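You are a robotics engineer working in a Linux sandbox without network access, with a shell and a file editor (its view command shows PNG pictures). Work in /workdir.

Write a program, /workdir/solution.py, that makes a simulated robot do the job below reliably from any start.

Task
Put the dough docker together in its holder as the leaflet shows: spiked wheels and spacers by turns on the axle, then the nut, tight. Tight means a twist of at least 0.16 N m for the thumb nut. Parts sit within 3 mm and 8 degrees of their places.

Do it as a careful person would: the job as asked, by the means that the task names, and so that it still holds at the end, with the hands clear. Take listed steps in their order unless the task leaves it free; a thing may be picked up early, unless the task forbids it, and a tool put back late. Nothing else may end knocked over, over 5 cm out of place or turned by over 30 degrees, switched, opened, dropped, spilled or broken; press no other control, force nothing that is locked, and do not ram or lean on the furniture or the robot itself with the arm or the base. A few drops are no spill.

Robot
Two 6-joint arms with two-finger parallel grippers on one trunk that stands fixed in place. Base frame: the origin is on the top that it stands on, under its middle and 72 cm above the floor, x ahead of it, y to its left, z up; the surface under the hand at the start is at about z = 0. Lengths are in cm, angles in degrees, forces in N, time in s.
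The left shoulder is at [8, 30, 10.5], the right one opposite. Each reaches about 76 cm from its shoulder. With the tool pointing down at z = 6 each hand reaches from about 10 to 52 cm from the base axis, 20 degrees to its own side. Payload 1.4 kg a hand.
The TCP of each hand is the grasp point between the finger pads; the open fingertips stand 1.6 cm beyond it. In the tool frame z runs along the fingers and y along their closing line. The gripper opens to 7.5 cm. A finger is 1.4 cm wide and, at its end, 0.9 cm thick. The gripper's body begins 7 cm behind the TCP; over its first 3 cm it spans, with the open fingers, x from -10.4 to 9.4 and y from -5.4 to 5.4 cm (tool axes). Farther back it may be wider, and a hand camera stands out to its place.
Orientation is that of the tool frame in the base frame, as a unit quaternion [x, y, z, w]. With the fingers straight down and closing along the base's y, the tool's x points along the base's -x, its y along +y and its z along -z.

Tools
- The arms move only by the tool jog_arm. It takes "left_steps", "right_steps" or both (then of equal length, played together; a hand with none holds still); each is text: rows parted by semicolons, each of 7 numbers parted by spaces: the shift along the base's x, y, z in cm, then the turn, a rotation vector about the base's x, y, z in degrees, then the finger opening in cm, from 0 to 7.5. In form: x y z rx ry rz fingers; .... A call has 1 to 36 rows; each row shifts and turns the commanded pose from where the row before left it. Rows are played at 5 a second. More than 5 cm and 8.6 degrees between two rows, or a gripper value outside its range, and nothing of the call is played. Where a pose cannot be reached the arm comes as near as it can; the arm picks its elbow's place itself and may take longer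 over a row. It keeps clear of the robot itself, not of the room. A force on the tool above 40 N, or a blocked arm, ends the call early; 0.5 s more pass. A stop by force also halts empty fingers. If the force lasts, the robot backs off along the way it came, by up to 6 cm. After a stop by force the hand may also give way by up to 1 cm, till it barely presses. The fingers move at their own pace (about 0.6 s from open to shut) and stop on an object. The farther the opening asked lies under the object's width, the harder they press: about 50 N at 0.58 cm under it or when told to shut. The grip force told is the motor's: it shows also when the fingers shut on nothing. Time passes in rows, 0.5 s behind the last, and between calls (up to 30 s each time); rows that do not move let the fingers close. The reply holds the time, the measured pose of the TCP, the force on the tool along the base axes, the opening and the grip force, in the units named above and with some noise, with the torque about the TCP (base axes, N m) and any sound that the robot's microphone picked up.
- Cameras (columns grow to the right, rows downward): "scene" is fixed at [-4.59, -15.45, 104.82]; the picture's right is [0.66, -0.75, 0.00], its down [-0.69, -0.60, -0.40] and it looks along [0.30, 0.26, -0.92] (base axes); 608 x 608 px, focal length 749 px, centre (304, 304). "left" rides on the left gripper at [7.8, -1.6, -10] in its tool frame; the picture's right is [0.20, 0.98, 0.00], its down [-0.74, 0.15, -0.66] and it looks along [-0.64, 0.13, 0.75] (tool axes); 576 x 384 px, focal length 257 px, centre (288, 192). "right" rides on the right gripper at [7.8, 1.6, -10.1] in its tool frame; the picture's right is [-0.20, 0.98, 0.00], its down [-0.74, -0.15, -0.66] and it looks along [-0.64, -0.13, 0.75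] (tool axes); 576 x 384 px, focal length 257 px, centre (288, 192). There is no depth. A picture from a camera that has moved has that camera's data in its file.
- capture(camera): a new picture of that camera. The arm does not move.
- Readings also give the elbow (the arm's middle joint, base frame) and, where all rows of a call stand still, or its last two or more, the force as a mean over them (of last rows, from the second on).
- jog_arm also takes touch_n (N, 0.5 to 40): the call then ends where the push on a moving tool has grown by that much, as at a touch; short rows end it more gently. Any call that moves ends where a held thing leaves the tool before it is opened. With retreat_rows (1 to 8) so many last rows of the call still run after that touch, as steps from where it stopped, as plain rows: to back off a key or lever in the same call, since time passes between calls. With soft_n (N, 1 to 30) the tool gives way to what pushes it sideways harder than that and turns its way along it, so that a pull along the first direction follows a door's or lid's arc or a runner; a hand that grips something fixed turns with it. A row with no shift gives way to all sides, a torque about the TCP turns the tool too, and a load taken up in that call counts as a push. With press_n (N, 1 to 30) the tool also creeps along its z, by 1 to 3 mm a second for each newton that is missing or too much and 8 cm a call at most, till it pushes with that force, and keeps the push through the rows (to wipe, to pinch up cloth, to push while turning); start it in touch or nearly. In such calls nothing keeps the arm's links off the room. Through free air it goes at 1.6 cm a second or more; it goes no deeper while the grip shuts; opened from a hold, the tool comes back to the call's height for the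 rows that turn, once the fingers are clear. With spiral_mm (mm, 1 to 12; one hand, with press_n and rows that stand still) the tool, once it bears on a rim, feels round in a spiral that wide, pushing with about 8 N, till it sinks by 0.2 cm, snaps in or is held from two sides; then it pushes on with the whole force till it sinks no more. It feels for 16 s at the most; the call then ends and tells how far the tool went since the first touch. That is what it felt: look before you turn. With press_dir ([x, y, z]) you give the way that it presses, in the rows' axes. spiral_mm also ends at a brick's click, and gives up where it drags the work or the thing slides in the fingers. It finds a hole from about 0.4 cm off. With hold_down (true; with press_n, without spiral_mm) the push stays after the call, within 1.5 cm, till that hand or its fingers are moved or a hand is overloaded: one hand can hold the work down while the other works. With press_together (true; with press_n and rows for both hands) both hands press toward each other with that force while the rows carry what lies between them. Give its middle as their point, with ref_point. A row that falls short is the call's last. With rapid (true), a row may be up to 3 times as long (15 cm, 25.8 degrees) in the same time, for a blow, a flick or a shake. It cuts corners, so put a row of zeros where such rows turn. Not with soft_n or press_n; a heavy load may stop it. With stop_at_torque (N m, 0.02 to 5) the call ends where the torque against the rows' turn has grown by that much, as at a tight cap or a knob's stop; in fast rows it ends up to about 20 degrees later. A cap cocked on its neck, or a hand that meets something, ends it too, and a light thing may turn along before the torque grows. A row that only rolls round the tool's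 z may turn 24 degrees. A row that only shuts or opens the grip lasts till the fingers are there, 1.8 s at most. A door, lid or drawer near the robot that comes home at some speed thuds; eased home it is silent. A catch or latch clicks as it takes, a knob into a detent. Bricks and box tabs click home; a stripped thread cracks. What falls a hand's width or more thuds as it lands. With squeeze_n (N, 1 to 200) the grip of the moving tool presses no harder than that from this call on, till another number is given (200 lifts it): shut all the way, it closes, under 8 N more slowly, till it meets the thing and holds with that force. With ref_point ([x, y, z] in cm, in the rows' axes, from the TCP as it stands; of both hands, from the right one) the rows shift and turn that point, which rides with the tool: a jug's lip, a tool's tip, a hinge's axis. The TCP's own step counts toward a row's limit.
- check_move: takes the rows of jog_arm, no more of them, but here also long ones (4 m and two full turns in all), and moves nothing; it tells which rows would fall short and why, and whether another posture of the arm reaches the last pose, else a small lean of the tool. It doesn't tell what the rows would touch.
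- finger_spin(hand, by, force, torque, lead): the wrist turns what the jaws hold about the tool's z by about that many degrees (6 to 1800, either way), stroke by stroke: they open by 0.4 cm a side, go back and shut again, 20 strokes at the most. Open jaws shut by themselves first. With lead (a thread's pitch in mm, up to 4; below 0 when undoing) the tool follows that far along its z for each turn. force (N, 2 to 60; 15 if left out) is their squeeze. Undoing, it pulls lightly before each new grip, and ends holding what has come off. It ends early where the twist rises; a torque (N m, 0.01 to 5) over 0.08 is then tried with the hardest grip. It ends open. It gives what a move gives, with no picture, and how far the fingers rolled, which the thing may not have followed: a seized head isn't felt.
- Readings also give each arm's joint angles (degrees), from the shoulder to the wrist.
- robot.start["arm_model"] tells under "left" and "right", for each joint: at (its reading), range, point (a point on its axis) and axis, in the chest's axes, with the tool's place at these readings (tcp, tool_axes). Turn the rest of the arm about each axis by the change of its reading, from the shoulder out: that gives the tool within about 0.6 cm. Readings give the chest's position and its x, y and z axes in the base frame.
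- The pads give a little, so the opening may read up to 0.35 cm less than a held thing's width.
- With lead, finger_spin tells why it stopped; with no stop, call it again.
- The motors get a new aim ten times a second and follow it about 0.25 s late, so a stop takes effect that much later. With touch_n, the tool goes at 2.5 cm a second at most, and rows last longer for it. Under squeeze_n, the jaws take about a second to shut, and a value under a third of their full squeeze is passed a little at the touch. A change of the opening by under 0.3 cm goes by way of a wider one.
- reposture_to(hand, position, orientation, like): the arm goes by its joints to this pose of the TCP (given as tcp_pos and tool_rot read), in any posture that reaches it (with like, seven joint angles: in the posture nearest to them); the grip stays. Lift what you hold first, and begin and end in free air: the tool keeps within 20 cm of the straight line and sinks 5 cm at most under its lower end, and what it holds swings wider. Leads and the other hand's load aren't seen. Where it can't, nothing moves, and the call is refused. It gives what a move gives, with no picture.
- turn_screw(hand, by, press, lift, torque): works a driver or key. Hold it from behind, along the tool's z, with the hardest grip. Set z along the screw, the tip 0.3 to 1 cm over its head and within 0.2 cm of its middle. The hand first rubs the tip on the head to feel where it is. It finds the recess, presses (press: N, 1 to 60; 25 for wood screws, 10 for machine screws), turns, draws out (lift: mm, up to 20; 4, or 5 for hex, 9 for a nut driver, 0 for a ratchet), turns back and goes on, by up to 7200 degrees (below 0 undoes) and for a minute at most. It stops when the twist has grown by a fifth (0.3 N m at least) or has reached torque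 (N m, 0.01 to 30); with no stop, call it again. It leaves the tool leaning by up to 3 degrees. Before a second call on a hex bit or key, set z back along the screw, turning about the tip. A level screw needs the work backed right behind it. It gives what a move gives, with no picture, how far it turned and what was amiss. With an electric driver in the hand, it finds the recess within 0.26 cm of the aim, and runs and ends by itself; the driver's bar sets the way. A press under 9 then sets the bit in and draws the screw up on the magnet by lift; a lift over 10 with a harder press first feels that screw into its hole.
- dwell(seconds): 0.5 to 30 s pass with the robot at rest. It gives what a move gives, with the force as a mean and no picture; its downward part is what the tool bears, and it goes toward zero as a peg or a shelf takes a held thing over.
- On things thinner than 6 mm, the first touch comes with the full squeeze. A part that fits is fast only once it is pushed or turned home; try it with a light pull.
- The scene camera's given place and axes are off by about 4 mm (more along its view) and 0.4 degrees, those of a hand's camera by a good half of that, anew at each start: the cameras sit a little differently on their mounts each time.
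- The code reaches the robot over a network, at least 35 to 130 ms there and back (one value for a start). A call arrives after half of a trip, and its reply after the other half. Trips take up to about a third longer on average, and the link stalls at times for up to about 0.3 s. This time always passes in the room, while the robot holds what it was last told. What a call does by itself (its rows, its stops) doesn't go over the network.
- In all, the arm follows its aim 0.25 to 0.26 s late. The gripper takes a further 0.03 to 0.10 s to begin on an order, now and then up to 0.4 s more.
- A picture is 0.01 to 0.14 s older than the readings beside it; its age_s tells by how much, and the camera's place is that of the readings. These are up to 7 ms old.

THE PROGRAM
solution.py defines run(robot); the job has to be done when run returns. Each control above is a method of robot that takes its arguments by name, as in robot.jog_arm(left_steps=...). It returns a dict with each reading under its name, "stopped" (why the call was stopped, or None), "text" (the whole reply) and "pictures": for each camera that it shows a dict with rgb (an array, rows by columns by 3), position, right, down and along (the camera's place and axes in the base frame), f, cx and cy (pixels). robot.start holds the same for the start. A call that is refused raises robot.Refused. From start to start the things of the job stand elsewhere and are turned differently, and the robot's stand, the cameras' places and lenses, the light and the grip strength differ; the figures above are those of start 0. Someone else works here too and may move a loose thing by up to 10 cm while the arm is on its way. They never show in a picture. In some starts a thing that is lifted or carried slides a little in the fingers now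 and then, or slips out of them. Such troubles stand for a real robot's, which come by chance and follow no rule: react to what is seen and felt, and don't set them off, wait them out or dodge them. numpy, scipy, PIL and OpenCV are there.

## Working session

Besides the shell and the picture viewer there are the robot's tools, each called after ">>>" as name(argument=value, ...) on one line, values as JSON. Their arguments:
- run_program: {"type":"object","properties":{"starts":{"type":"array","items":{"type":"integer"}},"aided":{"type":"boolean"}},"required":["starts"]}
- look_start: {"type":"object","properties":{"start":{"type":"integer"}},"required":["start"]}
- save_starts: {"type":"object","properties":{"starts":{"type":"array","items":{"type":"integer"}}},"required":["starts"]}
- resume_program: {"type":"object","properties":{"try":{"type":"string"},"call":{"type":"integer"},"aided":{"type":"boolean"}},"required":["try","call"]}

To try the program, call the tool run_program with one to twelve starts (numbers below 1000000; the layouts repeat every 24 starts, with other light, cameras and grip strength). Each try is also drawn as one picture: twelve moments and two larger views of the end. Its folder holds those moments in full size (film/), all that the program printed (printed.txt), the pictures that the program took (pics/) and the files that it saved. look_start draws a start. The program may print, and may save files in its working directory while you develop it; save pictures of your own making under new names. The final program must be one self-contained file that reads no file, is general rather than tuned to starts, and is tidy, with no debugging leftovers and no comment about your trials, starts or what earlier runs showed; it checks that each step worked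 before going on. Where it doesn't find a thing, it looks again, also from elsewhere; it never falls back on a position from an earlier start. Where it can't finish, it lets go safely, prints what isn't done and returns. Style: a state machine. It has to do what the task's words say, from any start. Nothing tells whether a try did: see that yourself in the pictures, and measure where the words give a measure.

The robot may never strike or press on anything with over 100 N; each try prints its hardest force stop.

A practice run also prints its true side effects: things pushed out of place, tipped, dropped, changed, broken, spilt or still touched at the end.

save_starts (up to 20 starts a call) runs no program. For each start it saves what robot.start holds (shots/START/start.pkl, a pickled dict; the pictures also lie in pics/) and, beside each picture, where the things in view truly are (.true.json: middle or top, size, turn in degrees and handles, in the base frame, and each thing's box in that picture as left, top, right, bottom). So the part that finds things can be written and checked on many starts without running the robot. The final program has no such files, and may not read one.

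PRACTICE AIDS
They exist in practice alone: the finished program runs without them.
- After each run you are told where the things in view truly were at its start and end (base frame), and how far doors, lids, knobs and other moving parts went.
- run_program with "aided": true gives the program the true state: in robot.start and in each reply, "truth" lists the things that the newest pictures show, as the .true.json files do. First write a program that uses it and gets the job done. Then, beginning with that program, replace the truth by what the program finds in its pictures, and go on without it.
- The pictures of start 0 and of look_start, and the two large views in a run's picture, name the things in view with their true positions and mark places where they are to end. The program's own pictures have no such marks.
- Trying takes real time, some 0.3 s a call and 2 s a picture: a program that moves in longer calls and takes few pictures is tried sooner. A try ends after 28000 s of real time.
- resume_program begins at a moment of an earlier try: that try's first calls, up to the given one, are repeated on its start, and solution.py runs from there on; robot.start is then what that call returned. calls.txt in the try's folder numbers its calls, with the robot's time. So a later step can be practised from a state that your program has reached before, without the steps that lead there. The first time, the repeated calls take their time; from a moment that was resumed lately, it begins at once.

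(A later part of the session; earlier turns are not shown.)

```bash
cd /workdir && cat src/d_view.py src/e_world.py src/f_room.py
```

```text
# ---------------------------------------------------------------- pictures

FAIR_FIT = 0.6          # how well a silhouette must fit to be taken for a thing that is expected there
GRID_STEP = 0.25
GRID = GRID_STEP * np.mgrid[-64:272, -304:304, 0:1][..., 0].transpose(1, 2, 0)      # the cells of maps of the table


def sample(image, spots, outside=0.0):
    spots = np.asarray(spots, np.float32)
    return cv2.remap(np.asarray(image, np.float32), spots.reshape(-1, spots.shape[-2], 2), None, cv2.INTER_LINEAR,
                     borderValue=outside).reshape(*spots.shape[:-1], *image.shape[2:])


def mean_within(image, inner, outer):
    """The mean of a map of the table over a ring round each cell."""
    steps = np.arange(-int(outer / GRID_STEP), int(outer / GRID_STEP) + 1) * GRID_STEP
    radius = np.hypot(*np.meshgrid(steps, steps))
    kernel = ((radius >= inner) & (radius <= outer)).astype(np.float32)
    return cv2.filter2D(image, -1, kernel / kernel.sum())


class View:
    """One picture, with its colours taken relative to the table's wood."""

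    def __init__(self, camera, picture, q=None, way=None):
        self.camera, self.q, self.way, self.tool, self.f = camera, q, way, None, picture["f"]
        self.middle = np.array([picture["cx"], picture["cy"]]) - 0.5
        axes = np.transpose([picture[key] for key in ("right", "down", "along")])
        self.told = self.pose = pose(picture["position"], Rotation.from_matrix(axes).as_matrix())
        self.sights, self.settled = [], False
        light = np.log(cv2.GaussianBlur(picture["rgb"].astype(np.float32), (0, 0), 0.7) + 4)
        warmth, bright = light[..., 0] - light[..., 2], light.mean(-1)
        green = light[..., 1] - bright
        wood = (warmth > 0.24) & (warmth < 0.8) & (np.abs(green - 0.03) < 0.06) & (bright > 3.8)
        for _ in range(3):
            tone = [np.median(image[wood]) if wood.any() else 0 for image in (warmth, green, bright)]
            wood = (np.abs(warmth - tone[0]) < 0.15) & (np.abs(green - tone[1]) < 0.05) & (bright > tone[2] - 0.9)
        self.warmth, self.bright, self.wood = warmth - tone[0], bright - tone[2], wood
        self.hidden = np.zeros(wood.shape, np.uint8)

    def pixels(self, points):
        local = (points - self.pose[:3, 3]) @ self.pose[:3, :3]
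        return self.middle + self.f * local[..., :2] / np.maximum(local[..., 2:], 0.5)

    def ray(self, pixel):
        return self.pose[:3, :3] @ np.append((pixel - self.middle) / self.f, 1)

    def at_height(self, pixel, z):
        ray = self.ray(pixel)
        return self.pose[:3, 3] + ray * (z - self.pose[2, 3]) / ray[2]

    def nearest(self, pixel, point):
        """The point of a pixel's ray that is nearest to another."""
        ray = unit(self.ray(pixel))
        return self.pose[:3, 3] + ray * ((point - self.pose[:3, 3]) @ ray)

    def plumb(self, pixel, point):
        """The point straight over or under another that comes nearest to a pixel."""
        rise = self.slope(point)[:, 2]
        return point + UP * ((pixel - self.pixels(point)) @ rise) / (rise @ rise)

    def slope(self, point):
        """How a point's pixel changes as the point moves."""
        x, y, z = (point - self.pose[:3, 3]) @ self.pose[:3, :3]
        return self.f / z * np.array([[1, 0, -x / z], [0, 1, -y / z]]) @ self.pose[:3, :3].T

    def cover(self, solids, rim=0):
        """The pixels that some convex solids cover."""
        mask = np.zeros_like(self.hidden)
        for solid in solids:
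            ahead = solid[(solid - self.pose[:3, 3]) @ self.pose[:3, 2] > 1]
            if len(ahead) > 2:
                cv2.fillConvexPoly(mask, cv2.convexHull(self.pixels(ahead).round().astype(np.int32)), 1)
        return cv2.dilate(mask, np.ones((2 * rim + 1,) * 2, np.uint8))

    def from_above(self, image, z=0.0, outside=0.0):
        return sample(image, self.pixels(GRID + z * UP), outside)

    def coloured_like(self, kind):
        grey = (self.warmth < -0.22) & (self.warmth > -0.7)
        return {WHEEL: grey & (self.bright > -0.15), SPACER: self.warmth < -0.8, THREAD: grey,
                NUT: (self.bright < -0.7) & (self.warmth > -0.75) & (self.warmth < 0.1)}[kind]

    def outline(self, solids):
        """Points on the silhouette of some convex solids, and the outward normals there."""
        spots = [self.pixels(solid) for solid in solids]
        corner = np.vstack(spots).min(0) - 1
        mask = np.zeros(np.minimum((np.vstack(spots).max(0) + 1 - corner) * 4, 2000).astype(int)[::-1], np.uint8)
        for spot in spots:
            cv2.fillConvexPoly(mask, cv2.convexHull(((spot - corner) * 4).round().astype(np.int32)), 1)
        line = max(cv2.findContours(mask, cv2.RETR_EXTERNAL, cv2.CHAIN_APPROX_NONE)[0], key=len)[:, 0] / 4 + corner
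        along = ndimage.gaussian_filter1d(line, 3, axis=0, order=1, mode="wrap")
        every = max(2, len(line) // 250)
        return line[::every], unit(along[::every, ::-1] * [-1, 1] + 1e-9)

    def match(self, kind, frame, reach):
        """Shift a thing's silhouette onto the edges in the picture: the shift in pixels, and the fit from 0 to 1."""
        points, normals = self.outline([carry(frame, solid) for solid in kind.solids])
        image, contrast = {NUT: (self.bright, 0.8), BORE: (self.bright, 0.6), SPACER: (self.warmth, 1.0)}.get(kind, (self.warmth, 0.4))
        edges = np.dstack([cv2.Sobel(image, -1, *way) for way in ((1, 0), (0, 1))]) * (0.5 / contrast)
        seen = sample(self.hidden, points, 1) < 0.5
        if seen.mean() < 0.35:
            return np.zeros(2), 0.0
        points, normals, shift = points[seen], normals[seen], np.zeros(2)
        for step, count in ((1.0, int(reach)), (0.3, 3), (0.06, 4)):
            steps = np.arange(-count, count + 1) * step
            shifts = shift + np.stack(np.meshgrid(steps, steps), -1).reshape(-1, 2)
            fits = np.tanh(np.sum(sample(edges, points + shifts[:, None]) * normals, -1)).mean(1)
            shift = shifts[fits.argmax()]
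        found = sample(edges, points + shift)
        return shift, np.mean(np.sum(found * normals, -1) / (norm(found) + 0.1))

    def measure(self, kind, place, reach=3, yaw=None):
        """Look for an upright thing near a place."""
        def trial(turn, within):
            return (*self.match(kind, pose(place, rotation(turn * UP)), within), turn)

        if kind.period and yaw is None:
            yaw = max((trial(turn, reach) for turn in np.arange(0, kind.period, 5)), key=lambda t: t[1])[2]
        turns = yaw + np.array([-2.0, 0, 2]) if kind.period else [0.0]
        shift, fit, yaw = max((trial(turn, reach) for turn in turns), key=lambda t: t[1])
        return Sight(kind, self.pixels(place) + shift, fit, yaw)

    def share(self, mask, z, inner, outer):
        """For each cell of the table, how much of what can be seen of a ring round it lies in a mask."""
        clear = self.hidden == 0
        within, seen = (mean_within(self.from_above(image, z), inner, outer) for image in (mask & clear, clear))
        return within / np.maximum(seen, 0.6)

    def parts(self):
        """The parts that lie on the table in this picture."""
        found = []
        for kind in (WHEEL, SPACER, NUT):
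            like, around = self.coloured_like(kind), (kind.radius + 0.6, kind.radius + 1.5)
            score = self.share(like, kind.height / 2, 0, kind.core) - self.share(like, kind.height / 2, *around)
            peaks = (score > 0.55) & (score == ndimage.maximum_filter(score, int(2 * kind.radius / GRID_STEP)))
            for place in GRID[peaks & (self.share(self.wood, 0, *around) > 0.4)] + kind.height / 2 * UP:
                scale = self.f / norm(place - self.pose[:3, 3])
                if scale * kind.radius > 4 and all(norm(self.pixels(place) - s.pixel) > scale for s in found):
                    sight = self.measure(kind, place, 2 + 0.5 * scale)
                    found.append(self.measure(kind, self.at_height(sight.pixel, place[2]), 1, sight.yaw))
        return [sight for sight in found if sight.fit > FAIR_FIT]


@dataclass(eq=False)
class Sight:
    kind: Kind
    pixel: np.ndarray
    fit: float
    yaw: float = 0.0
    mark: object = None


# ---------------------------------------------------------------- what is where, and how the readings err

# How far off each unknown may be: zero offsets, sag, backlash, the foot, and the camera's mount.
ARM_DOUBT = [1, 1, 1, 2.5, 2.5, 2.5] + [0.001, 0.1, 0.1, 0.3, 0.3, 0.3] + [0.12, 0.05, 0.05, 0.05, 0.1, 0.05] \
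    + [0.4, 1.2, 0.2, 0.8, 0.3, 0.35] + [0.25] * 3 + [0.2] * 3
SCENE_DOUBT = [0.5] * 3 + [0.5, 0.5, 0.8]
SHAKE = np.array([0.06, 0.05, 0.05, 0.05, 0.06, 0.05])      # what the joints have of their own in one picture
SLOTS = {"left": slice(0, 30), "right": slice(30, 60), "scene": slice(60, 66)}


@dataclass(eq=False)
class Mark:
    """A thing that stands still while it is seen from several places."""
    kind: Kind
    place: np.ndarray
    yaw: float = 0.0
    there: bool = True
    sightings: int = 0


class World:
    """Fits the places of the things and the errors of arms and cameras to all pictures together."""

    def __init__(self, chains):
        self.chains, self.views, self.marks = chains, [], []
        self.doubt = np.array(ARM_DOUBT * 2 + SCENE_DOUBT)
        self.errors = np.zeros_like(self.doubt)
        self.spread = np.diag(self.doubt ** 2)

    def loose(self, kind=None):
        return [m for m in self.marks if m.there and m.kind is not THREAD and kind in (None, m.kind)]

    def add(self, mark):
        self.marks.append(mark)
        self.spread = np.pad(self.spread, (0, 3))
        self.spread[-3:, -3:] = np.diag([1.0, 1.0, 0.0004])
        return mark

    def place_camera(self, view):
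        """Set the view's true pose.  Returns how each error turns (radians) and shifts the camera."""
        errors = self.errors[SLOTS[view.camera]]
        view.pose = view.told @ pose(errors[-3:], rotation(errors[-6:-3]))
        turns, shifts = [], []

        def hinge(axes, through):
            turns.append(np.radians(axes))
            shifts.append(np.cross(through, np.radians(axes)))

        def free(frame):
            hinge(frame[:3, :3].T, frame[:3, 3])
            turns.append(np.zeros((3, 3)))
            shifts.append(frame[:3, :3].T)

        if view.camera in self.chains:
            chain = self.chains[view.camera]
            chain.error = errors[:24].reshape(4, 6)
            view.tool, points, axes = chain.true(chain.less_backlash(view.q, view.way))
            view.pose = view.tool @ np.linalg.inv(chain.forward(view.q)[0]) @ view.pose
            for share in (np.ones(6), chain.load(view.q), -view.way):
                hinge(axes * share[:, None], points)
            free(pose(chain.foot))
        free(view.pose)
        return np.vstack(turns), np.vstack(shifts)

    def predict(self, view, marks):
        """The marks' pixels in a view, their slopes by all unknowns, and the covariance of their noise."""
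        turns, shifts = self.place_camera(view)
        slopes, noise = np.zeros((len(marks), 2, len(self.spread))), []
        for slope, mark in zip(slopes, marks):
            by_place, column = view.slope(mark.place), len(self.errors) + 3 * self.marks.index(mark)
            slope[:, SLOTS[view.camera]] = -by_place @ (np.cross(turns, mark.place) + shifts).T
            slope[:, column:column + 3] = by_place
            noise += [0.2 ** 2 + (norm(by_place[0]) * (0.03 if mark.kind is THREAD else 0.012)) ** 2] * 2
        slopes = slopes.reshape(-1, len(self.spread))
        shake = slopes[:, SLOTS[view.camera]][:, :6] * SHAKE * (view.camera in self.chains)
        return np.array([view.pixels(m.place) for m in marks]).ravel(), slopes, np.diag(noise) + shake @ shake.T

    def adjust(self, rounds=2):
        for _ in range(rounds):
            heights = [(0, 0, (AXLE_TOP if m.kind is THREAD else m.kind.height / 2) - m.place[2]) for m in self.marks]
            doubts = [(1, 1, 0.1 if m.kind is THREAD else 0.02) for m in self.marks]
            weights = np.append(self.doubt, doubts) ** -2.0
            normal, pull = np.diag(weights), weights * np.append(-self.errors, heights)
            for view in self.views:
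                pixels, slopes, noise = self.predict(view, [s.mark for s in view.sights])
                miss = np.concatenate([s.pixel for s in view.sights]) - pixels
                if view.settled:
                    noise += np.diag(np.repeat(np.maximum(norm(miss.reshape(-1, 2)) - 1, 0) ** 2, 2))
                view.settled = True
                weighted = np.linalg.solve(noise, slopes).T
                normal, pull = normal + weighted @ slopes, pull + weighted @ miss
            self.spread = np.linalg.inv(normal)
            change, shifts = np.split(self.spread @ pull, [len(self.errors)])
            self.errors = self.errors + change
            for mark, shift in zip(self.marks, shifts.reshape(-1, 3)):
                mark.place = mark.place + shift
        for view in self.views:
            self.place_camera(view)

    def pair(self, view, sights):
        """The largest set of (sight, mark) pairs that one camera pose explains."""
        marks = [m for m in self.loose() if (m.place - view.pose[:3, 3]) @ view.pose[:3, 2] > 3]
        if not marks:
            return []
        pixels, slopes, noise = self.predict(view, marks)
        options = [(s, m, slice(2 * i, 2 * i + 2)) for s in sights for i, m in enumerate(marks) if s.kind is m.kind]

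        def grow(option, expected, spread):
            pairs, total = [], 0.0
            while True:
                misfit = {}
                for k, (sight, mark, rows) in enumerate(options):
                    if all(sight is not s and mark is not m for s, m in pairs) and (pairs or k == option):
                        miss = sight.pixel - expected[rows]
                        misfit[k] = miss @ np.linalg.solve(spread[rows, rows], miss)
                if not misfit or min(misfit.values()) > 16:
                    return len(pairs) - total / 40, pairs
                sight, mark, rows = options[min(misfit, key=misfit.get)]
                gain = spread[:, rows] @ np.linalg.inv(spread[rows, rows])
                expected, spread = expected + gain @ (sight.pixel - expected[rows]), spread - gain @ spread[rows]
                pairs, total = pairs + [(sight, mark)], total + min(misfit.values())

        spread = slopes @ self.spread @ slopes.T + 4 * noise
        return max((grow(k, pixels, spread) for k in range(len(options))), key=lambda t: t[0], default=(0, []))[1]

    def include(self, view, sights):
        view.sights, view.settled = view.sights + sights, False
        if view.sights and view not in self.views:
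            self.views = self.views[-119:] + [view]
        self.adjust()

    def absorb(self, view):
        """Bring the marks up to date with a picture of the table."""
        sights = view.parts()
        pairs = self.pair(view, sights)
        for sight, mark in pairs:
            sight.mark = mark
        self.include(view, [sight for sight, _ in pairs])
        for sight, mark in pairs:
            sight.pixel = view.measure(mark.kind, view.at_height(sight.pixel, mark.place[2]), 1, sight.yaw).pixel
            mark.yaw, mark.sightings = sight.yaw, mark.sightings + 1
        fresh = []
        if view.camera == "scene" or sum(v.camera == view.camera for v in self.views) > 2:
            fresh = [sight for sight in sights if not sight.mark and sight.fit > sight.kind.sure_fit]
            missed = [mark for mark in self.loose() if all(mark is not m for _, m in pairs)]
            for sight in fresh:
                sight.mark = self.add(Mark(sight.kind, view.at_height(sight.pixel, sight.kind.height / 2), sight.yaw))
            for mark in missed:
                spots = view.pixels(mark.place + ring(0.6 * mark.kind.core))
                replaced = any(norm(s.mark.place - mark.place) < s.kind.radius + mark.kind.core for s in fresh)
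                mark.there = not replaced and sample(view.wood & (view.hidden == 0), spots).mean() < 0.8
        self.include(view, fresh)


# ---------------------------------------------------------------- room for the hands

def box_distance(points, box):
    """Level distance from a box's footprint, below zero inside it."""
    out = np.maximum(box.min(0)[:2] - points[..., :2], points[..., :2] - box.max(0)[:2])
    return norm(np.maximum(out, 0)) + np.minimum(out.max(-1), 0)


def on_map(cells, points, outside):
    return sample(cells, (points[..., 1::-1] - GRID[0, 0, 1::-1]) / GRID_STEP, outside)


def hand_points(opening):
    """Points all over a gripper and its camera, in the tool frame."""
    solids = hand_solids(opening) + [block(7, 9.6, -2.9, 2.9, -12, -9), block(0, 7, -1, 1, -12.5, -11),
                                     block(-14, -8, -3, 3, -18, -13)]
    shares = np.linspace(0, 0.5, 4)[:, None, None, None]
    points = np.vstack([(solid + shares * (solid[:, None] - solid)).reshape(-1, 3) for solid in solids])
    return points[np.unique(np.round(points / [0.7, 0.4, 0.7]), axis=0, return_index=True)[1]]


class Room:
    """The holder's place, and what else the hands must keep clear of."""

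    def __init__(self, world):
        self.world, self.stack_top = world, 0.0
        feet = [chain.foot for chain in world.chains.values()]
        self.plates = [foot + block(-3.6, 3.6, -10, 10, 0, 0.8) for foot in feet]
        self.posts = [(foot, 5.0, 14.0) for foot in feet] + [(np.zeros(3), 5.3, 4.0), (np.zeros(3), 3.5, 60.0)]
        self.views, self.holder, self.unknown_distance = [], None, None

    def solids(self):
        """Convex pieces of the robot's stand and of the holder with the stack."""
        pieces = self.plates + [place + drum(radius, 0, min(top, 14)) for place, radius, top in self.posts]
        if self.holder is not None:
            pieces += [carry(self.holder, solid) for solid in HOLDER + [drum(WHEEL.radius, 0, self.stack_top)]]
        return pieces

    def add(self, view):
        self.views.append((view, cv2.erode(np.uint8(view.wood & (view.hidden == 0)), None)))
        del self.views[30:-50]

    def bare_table(self):
        return ndimage.binary_opening(np.max([view.from_above(wood) for view, wood in self.views], 0) > 0.5, iterations=2)

    def find_holder(self):
        """Find a plate among bare wood with a blue handle over it."""
        height = HANDLE[:, 2].mean()
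        blue = sum(view.from_above(view.coloured_like(SPACER), height) for view, _ in self.views)
        seen = sum(view.from_above(np.ones(wood.shape), height) for view, wood in self.views)
        maps = ((blue / np.maximum(seen, 1), HANDLE), (np.float32(~self.bare_table()), PLATE))
        around = GRID_STEP * np.mgrid[-80:81, -80:81, 0:1][..., 0].transpose(1, 2, 0)

        def trial(yaw):
            score = 0
            for cells, box in maps:
                distance = box_distance(around @ rotation(yaw * UP), box)
                inside, band = distance < 0, (distance > 0) & (distance < 1.5)
                score = score + cv2.filter2D(cells, -1, np.float32(inside / inside.sum() - band / band.sum()))
            return score.max(), yaw, GRID.reshape(-1, 3)[score.argmax()]

        rough = max(map(trial, np.arange(0, 360, 10.0)), key=lambda t: t[0])[1]
        score, yaw, place = max(map(trial, rough + np.arange(-6, 6.1)), key=lambda t: t[0])
        note("holder", score, yaw, place)  #dev
        self.holder = pose(place, rotation(yaw * UP)) if score > 0.8 else None
        return self.holder is not None

    def find_obstacles(self):
        """Whatever is neither bare table nor a known thing is an obstacle of unknown height."""
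        known = self.known_gaps(GRID, self.world.marks) < 1.2
        unknown = ndimage.binary_opening(~(self.bare_table() | known), iterations=2)
        self.unknown_distance = GRID_STEP * (ndimage.distance_transform_edt(~unknown)
                                             - ndimage.distance_transform_edt(unknown))

    def known_gaps(self, points, marks):
        """How far points are from the robot's stand, the holder, the stack and some loose parts."""
        local, axle = carry(np.linalg.inv(self.holder), points), self.holder[:3, 3]
        posts = self.posts + [(axle, 0.6, AXLE_TOP), (axle, WHEEL.radius, self.stack_top)] \
            + [(m.place, m.kind.radius, m.kind.height) for m in marks if m.kind is not THREAD]
        sides = [(box_distance(points, box), box[:, 2].max()) for box in self.plates] \
            + [(box_distance(local, box), box[:, 2].max()) for box in HOLDER] \
            + [(norm((points - place)[..., :2]) - radius, top) for place, radius, top in posts]
        return np.min([np.maximum(side, points[..., 2] - top) for side, top in sides], 0)

    def clearance(self, tools, opening, target=None):
        """About how many cm a hand has to spare at these poses, and a merit for keeping clear even of tall obstacles."""
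        local = hand_points(opening)
        points, margin = carry(tools, local), 0.06 * norm(local - [0, 0, 1.7])
        known = self.known_gaps(points, [mark for mark in self.world.loose() if mark is not target])
        side = on_map(self.unknown_distance, points, 10.0)
        low, high, tall = (np.min(np.maximum(side, points[..., 2] - top) - margin, -1) for top in (6, 11, 40))
        spare = np.minimum(np.min(known - margin, -1), low).clip(max=1.5)
        return spare, spare + 2 * spare.clip(max=0.3) + 0.4 * high.clip(max=1) + 0.1 * tall.clip(max=1)

    def in_sight(self, eyes, point):
        """Whether the holder and the stack leave the view from some places to a point free."""
        rays = point + np.linspace(0.1, 0.9, 15)[:, None] * (eyes[:, None] - point)
        return self.known_gaps(rays, []).min(-1) > 0.5
```

```bash
cd /workdir && cat build.py devhead.py devtail.py o.sh last.sh lib.py; ls runs
```

```text
import glob,sys,re
src=''.join(open(f).read() for f in sorted(glob.glob('/workdir/src/[a-z]_*.py')))
clean=''.join(l for l in src.splitlines(True) if not l.rstrip().endswith('#dev'))
open('/workdir/final.py','w').write(clean)
if len(sys.argv)>1 and sys.argv[1]=='final': open('/workdir/solution.py','w').write(clean)
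else:
    head=open('/workdir/devhead.py').read(); tail=open('/workdir/devtail.py').read()
    open('/workdir/solution.py','w').write(src+head+tail)

import sys, pickle, time, traceback
np.set_printoptions(precision=2, suppress=True, linewidth=220)
def note(*a): print(*a)
LIMIT = 3600
class Spy:
    def __init__(s, robot):
        s.robot, s.start, s.Refused, s.log, s.n, s.t0, s.count = robot, robot.start, robot.Refused, [('start', robot.start)], 0, time.time(), {}
        s.truth = {}; s.last = robot.start
    def __getattr__(s, name):
        def call(**kw):
            if time.time() - s.t0 > LIMIT: raise TimeoutError
            t = time.time(); r = getattr(s.robot, name)(**kw); s.n += 1
            c = s.count.setdefault(name, [0, 0.]); c[0] += 1; c[1] += time.time() - t
            if 'time' in r: s.last = r
            if name == 'capture':
                kw = dict(kw, tag=s.n, read={k: v for k, v in s.last.items() if k not in ('pictures', 'text', 'truth')})
                s.truth = r.get('truth', [])
            if name != 'check_move': s.log.append((name, kw, r))
            return r
        return call

NAMES = {'wheel': 'spiked wheel', 'spacer': 'spacer', 'nut': 'thumb nut'}
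_look = Job.look
def look(self, arm=None):
    v = _look(self, arm); spy = self.robot; v.n = spy.n; spy.log[-1][1].update(way=v.way, reading=v.q, pose=v.pose, tool=v.tool, held=self.held, tip=None if self.tip is None else self.tip.place, seated=self.seated, holder=self.room.holder)
    for p in spy.log[-1][2]['pictures'].values(): p['png'] = cv2.imencode('.png', p.pop('rgb'))[1]
    if spy.truth and self.seated < 10 and self.tip is not None:
        ts = [t for t in spy.truth if t['name'] == NAMES[self.kind.name] and t['centre'][2] > 1.2 and t['centre'][2] > SEATS[self.seated] - .3]
        odd = [t for t in spy.truth if t['name'] in NAMES.values() and (t['tilt'] > 3 or 1 < t['centre'][2] < 2.5) and t not in ts]
        print('   [%d' % spy.n, v.camera, [(t['centre'], t['tilt']) for t in ts], '' if self.held is None else carry(v.tool, self.held) - self.tip.place, ['ODD', [(t['name'], t['centre'], t['tilt']) for t in odd]] if odd else '', ']')
    else: print('   [%d' % spy.n, v.camera, ']')
    return v
Job.look = look
def run(robot):
    out = sys.stdout; sys.stdout = open('out.txt', 'w', buffering=1); spy = Spy(robot); job = Job(spy)
    try: job.run()
    except Exception: traceback.print_exc(file=sys.stdout)
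    finally:
        s = 'seated %d tight %s setbacks %d real %.0f cpu %.0f sim %s %s' % (job.seated, job.tight, job.setbacks, time.time() - spy.t0, time.process_time(), spy.last['time'], {k: (a, round(b)) for k, (a, b) in spy.count.items()})
        print(s); print(s, file=out); pickle.dump(spy.log, open('log.pkl', 'wb'))
# usage: o.sh run [width] [tail]
sed 's/  */ /g; s/\[ /[/g' /workdir/runs/$1/out.txt | cut -c1-${2:-170} | tail -${3:-1000}
d=$(ls -d /workdir/runs/* | tail -1); sed 's/  */ /g' $d/out.txt | cut -c1-${1:-200}
import numpy as np, pickle, sys, glob, time
note=print
for f in sorted(glob.glob('/workdir/src/[a-f]_*.py')): exec(open(f).read())
np.set_printoptions(precision=2,suppress=True,linewidth=200)
KIND={'spiked wheel':WHEEL,'spacer':SPACER,'thumb nut':NUT}
def load(run):
    L=pickle.load(open(f'/workdir/runs/{run}/log.pkl','rb')); st=L[0][1]
    chest=pose(st['chest position'],np.array(st['chest axes']).T); C={h:Chain(st['arm_model'][h],chest) for h in HANDS}
    V=[];T={}
    for e in L:
        if e[0]=='capture':
            c=e[1]['camera']; p=e[2]['pictures'][c]
            v=View(c,p,None if c=='scene' else np.array(e[1]['read'][c+'_joint angles'])[C[c].joints],np.zeros(6)); v.tag=e[1]['tag']; v.rgb=p['rgb']; v.read=e[1]['read']; v.truth=e[2].get('truth',[]); V.append(v)
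            for t in v.truth:
                if t['name'] in KIND: T[tuple(t['centre'])]=t
    return st,C,V,list(T.values())
def load2(run):
    L=pickle.load(open(glob.glob(f'/workdir/runs/{run}*/log.pkl')[0],'rb')); V={}
    for e in L:
        if e[0]=='capture':
            k=e[1]; c=k['camera']; p=e[2]['pictures'][c]
            if 'png' in p: p['rgb']=cv2.imdecode(p['png'],1)
            v=View(c,p,k['reading'],k['way']); v.pose=k['pose']; v.tool=k['tool']; v.rgb=p['rgb']; v.k=k; v.truth=e[2].get('truth',[])
            if c!='scene': v.width=k['read'][c+'_grip_width']; v.hidden=v.cover([carry(v.tool,s) for s in hand_solids(v.width)])
            V[k['tag']]=v
    return V
def crop(v,c,w,h,z,pts=()):
    c=np.round(c).astype(int); im=cv2.resize(np.pad(v.rgb,((300,300),(300,300),(0,0)))[c[1]+300-h:c[1]+300+h,c[0]+300-w:c[0]+300+w],None,fx=z,fy=z,interpolation=cv2.INTER_CUBIC)
    for p in pts:
        p=((p-c+[w+.5,h+.5])*z).astype(int)
        if 0<=p[0]<im.shape[1] and 0<=p[1]<im.shape[0]: im[p[1],p[0]]=(0,255,0)
    return im
003_start0
004_start0
005_start0
006_start0
007_start0
008_start0
009_start0
010_start0
011_start0
012_start0
013_start0
014_start0
015_start0
016_start10
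016_start16
016_start2
016_start23
016_start4
016_start7
017_start4
018_start10
018_start16
018_start4
019_start10
019_start16
019_start4
019_start5
020_start10
020_start3
020_start4
020_start7
021_start0
021_start3
022_start1
022_start11
022_start6
022_start9
023_start0
```

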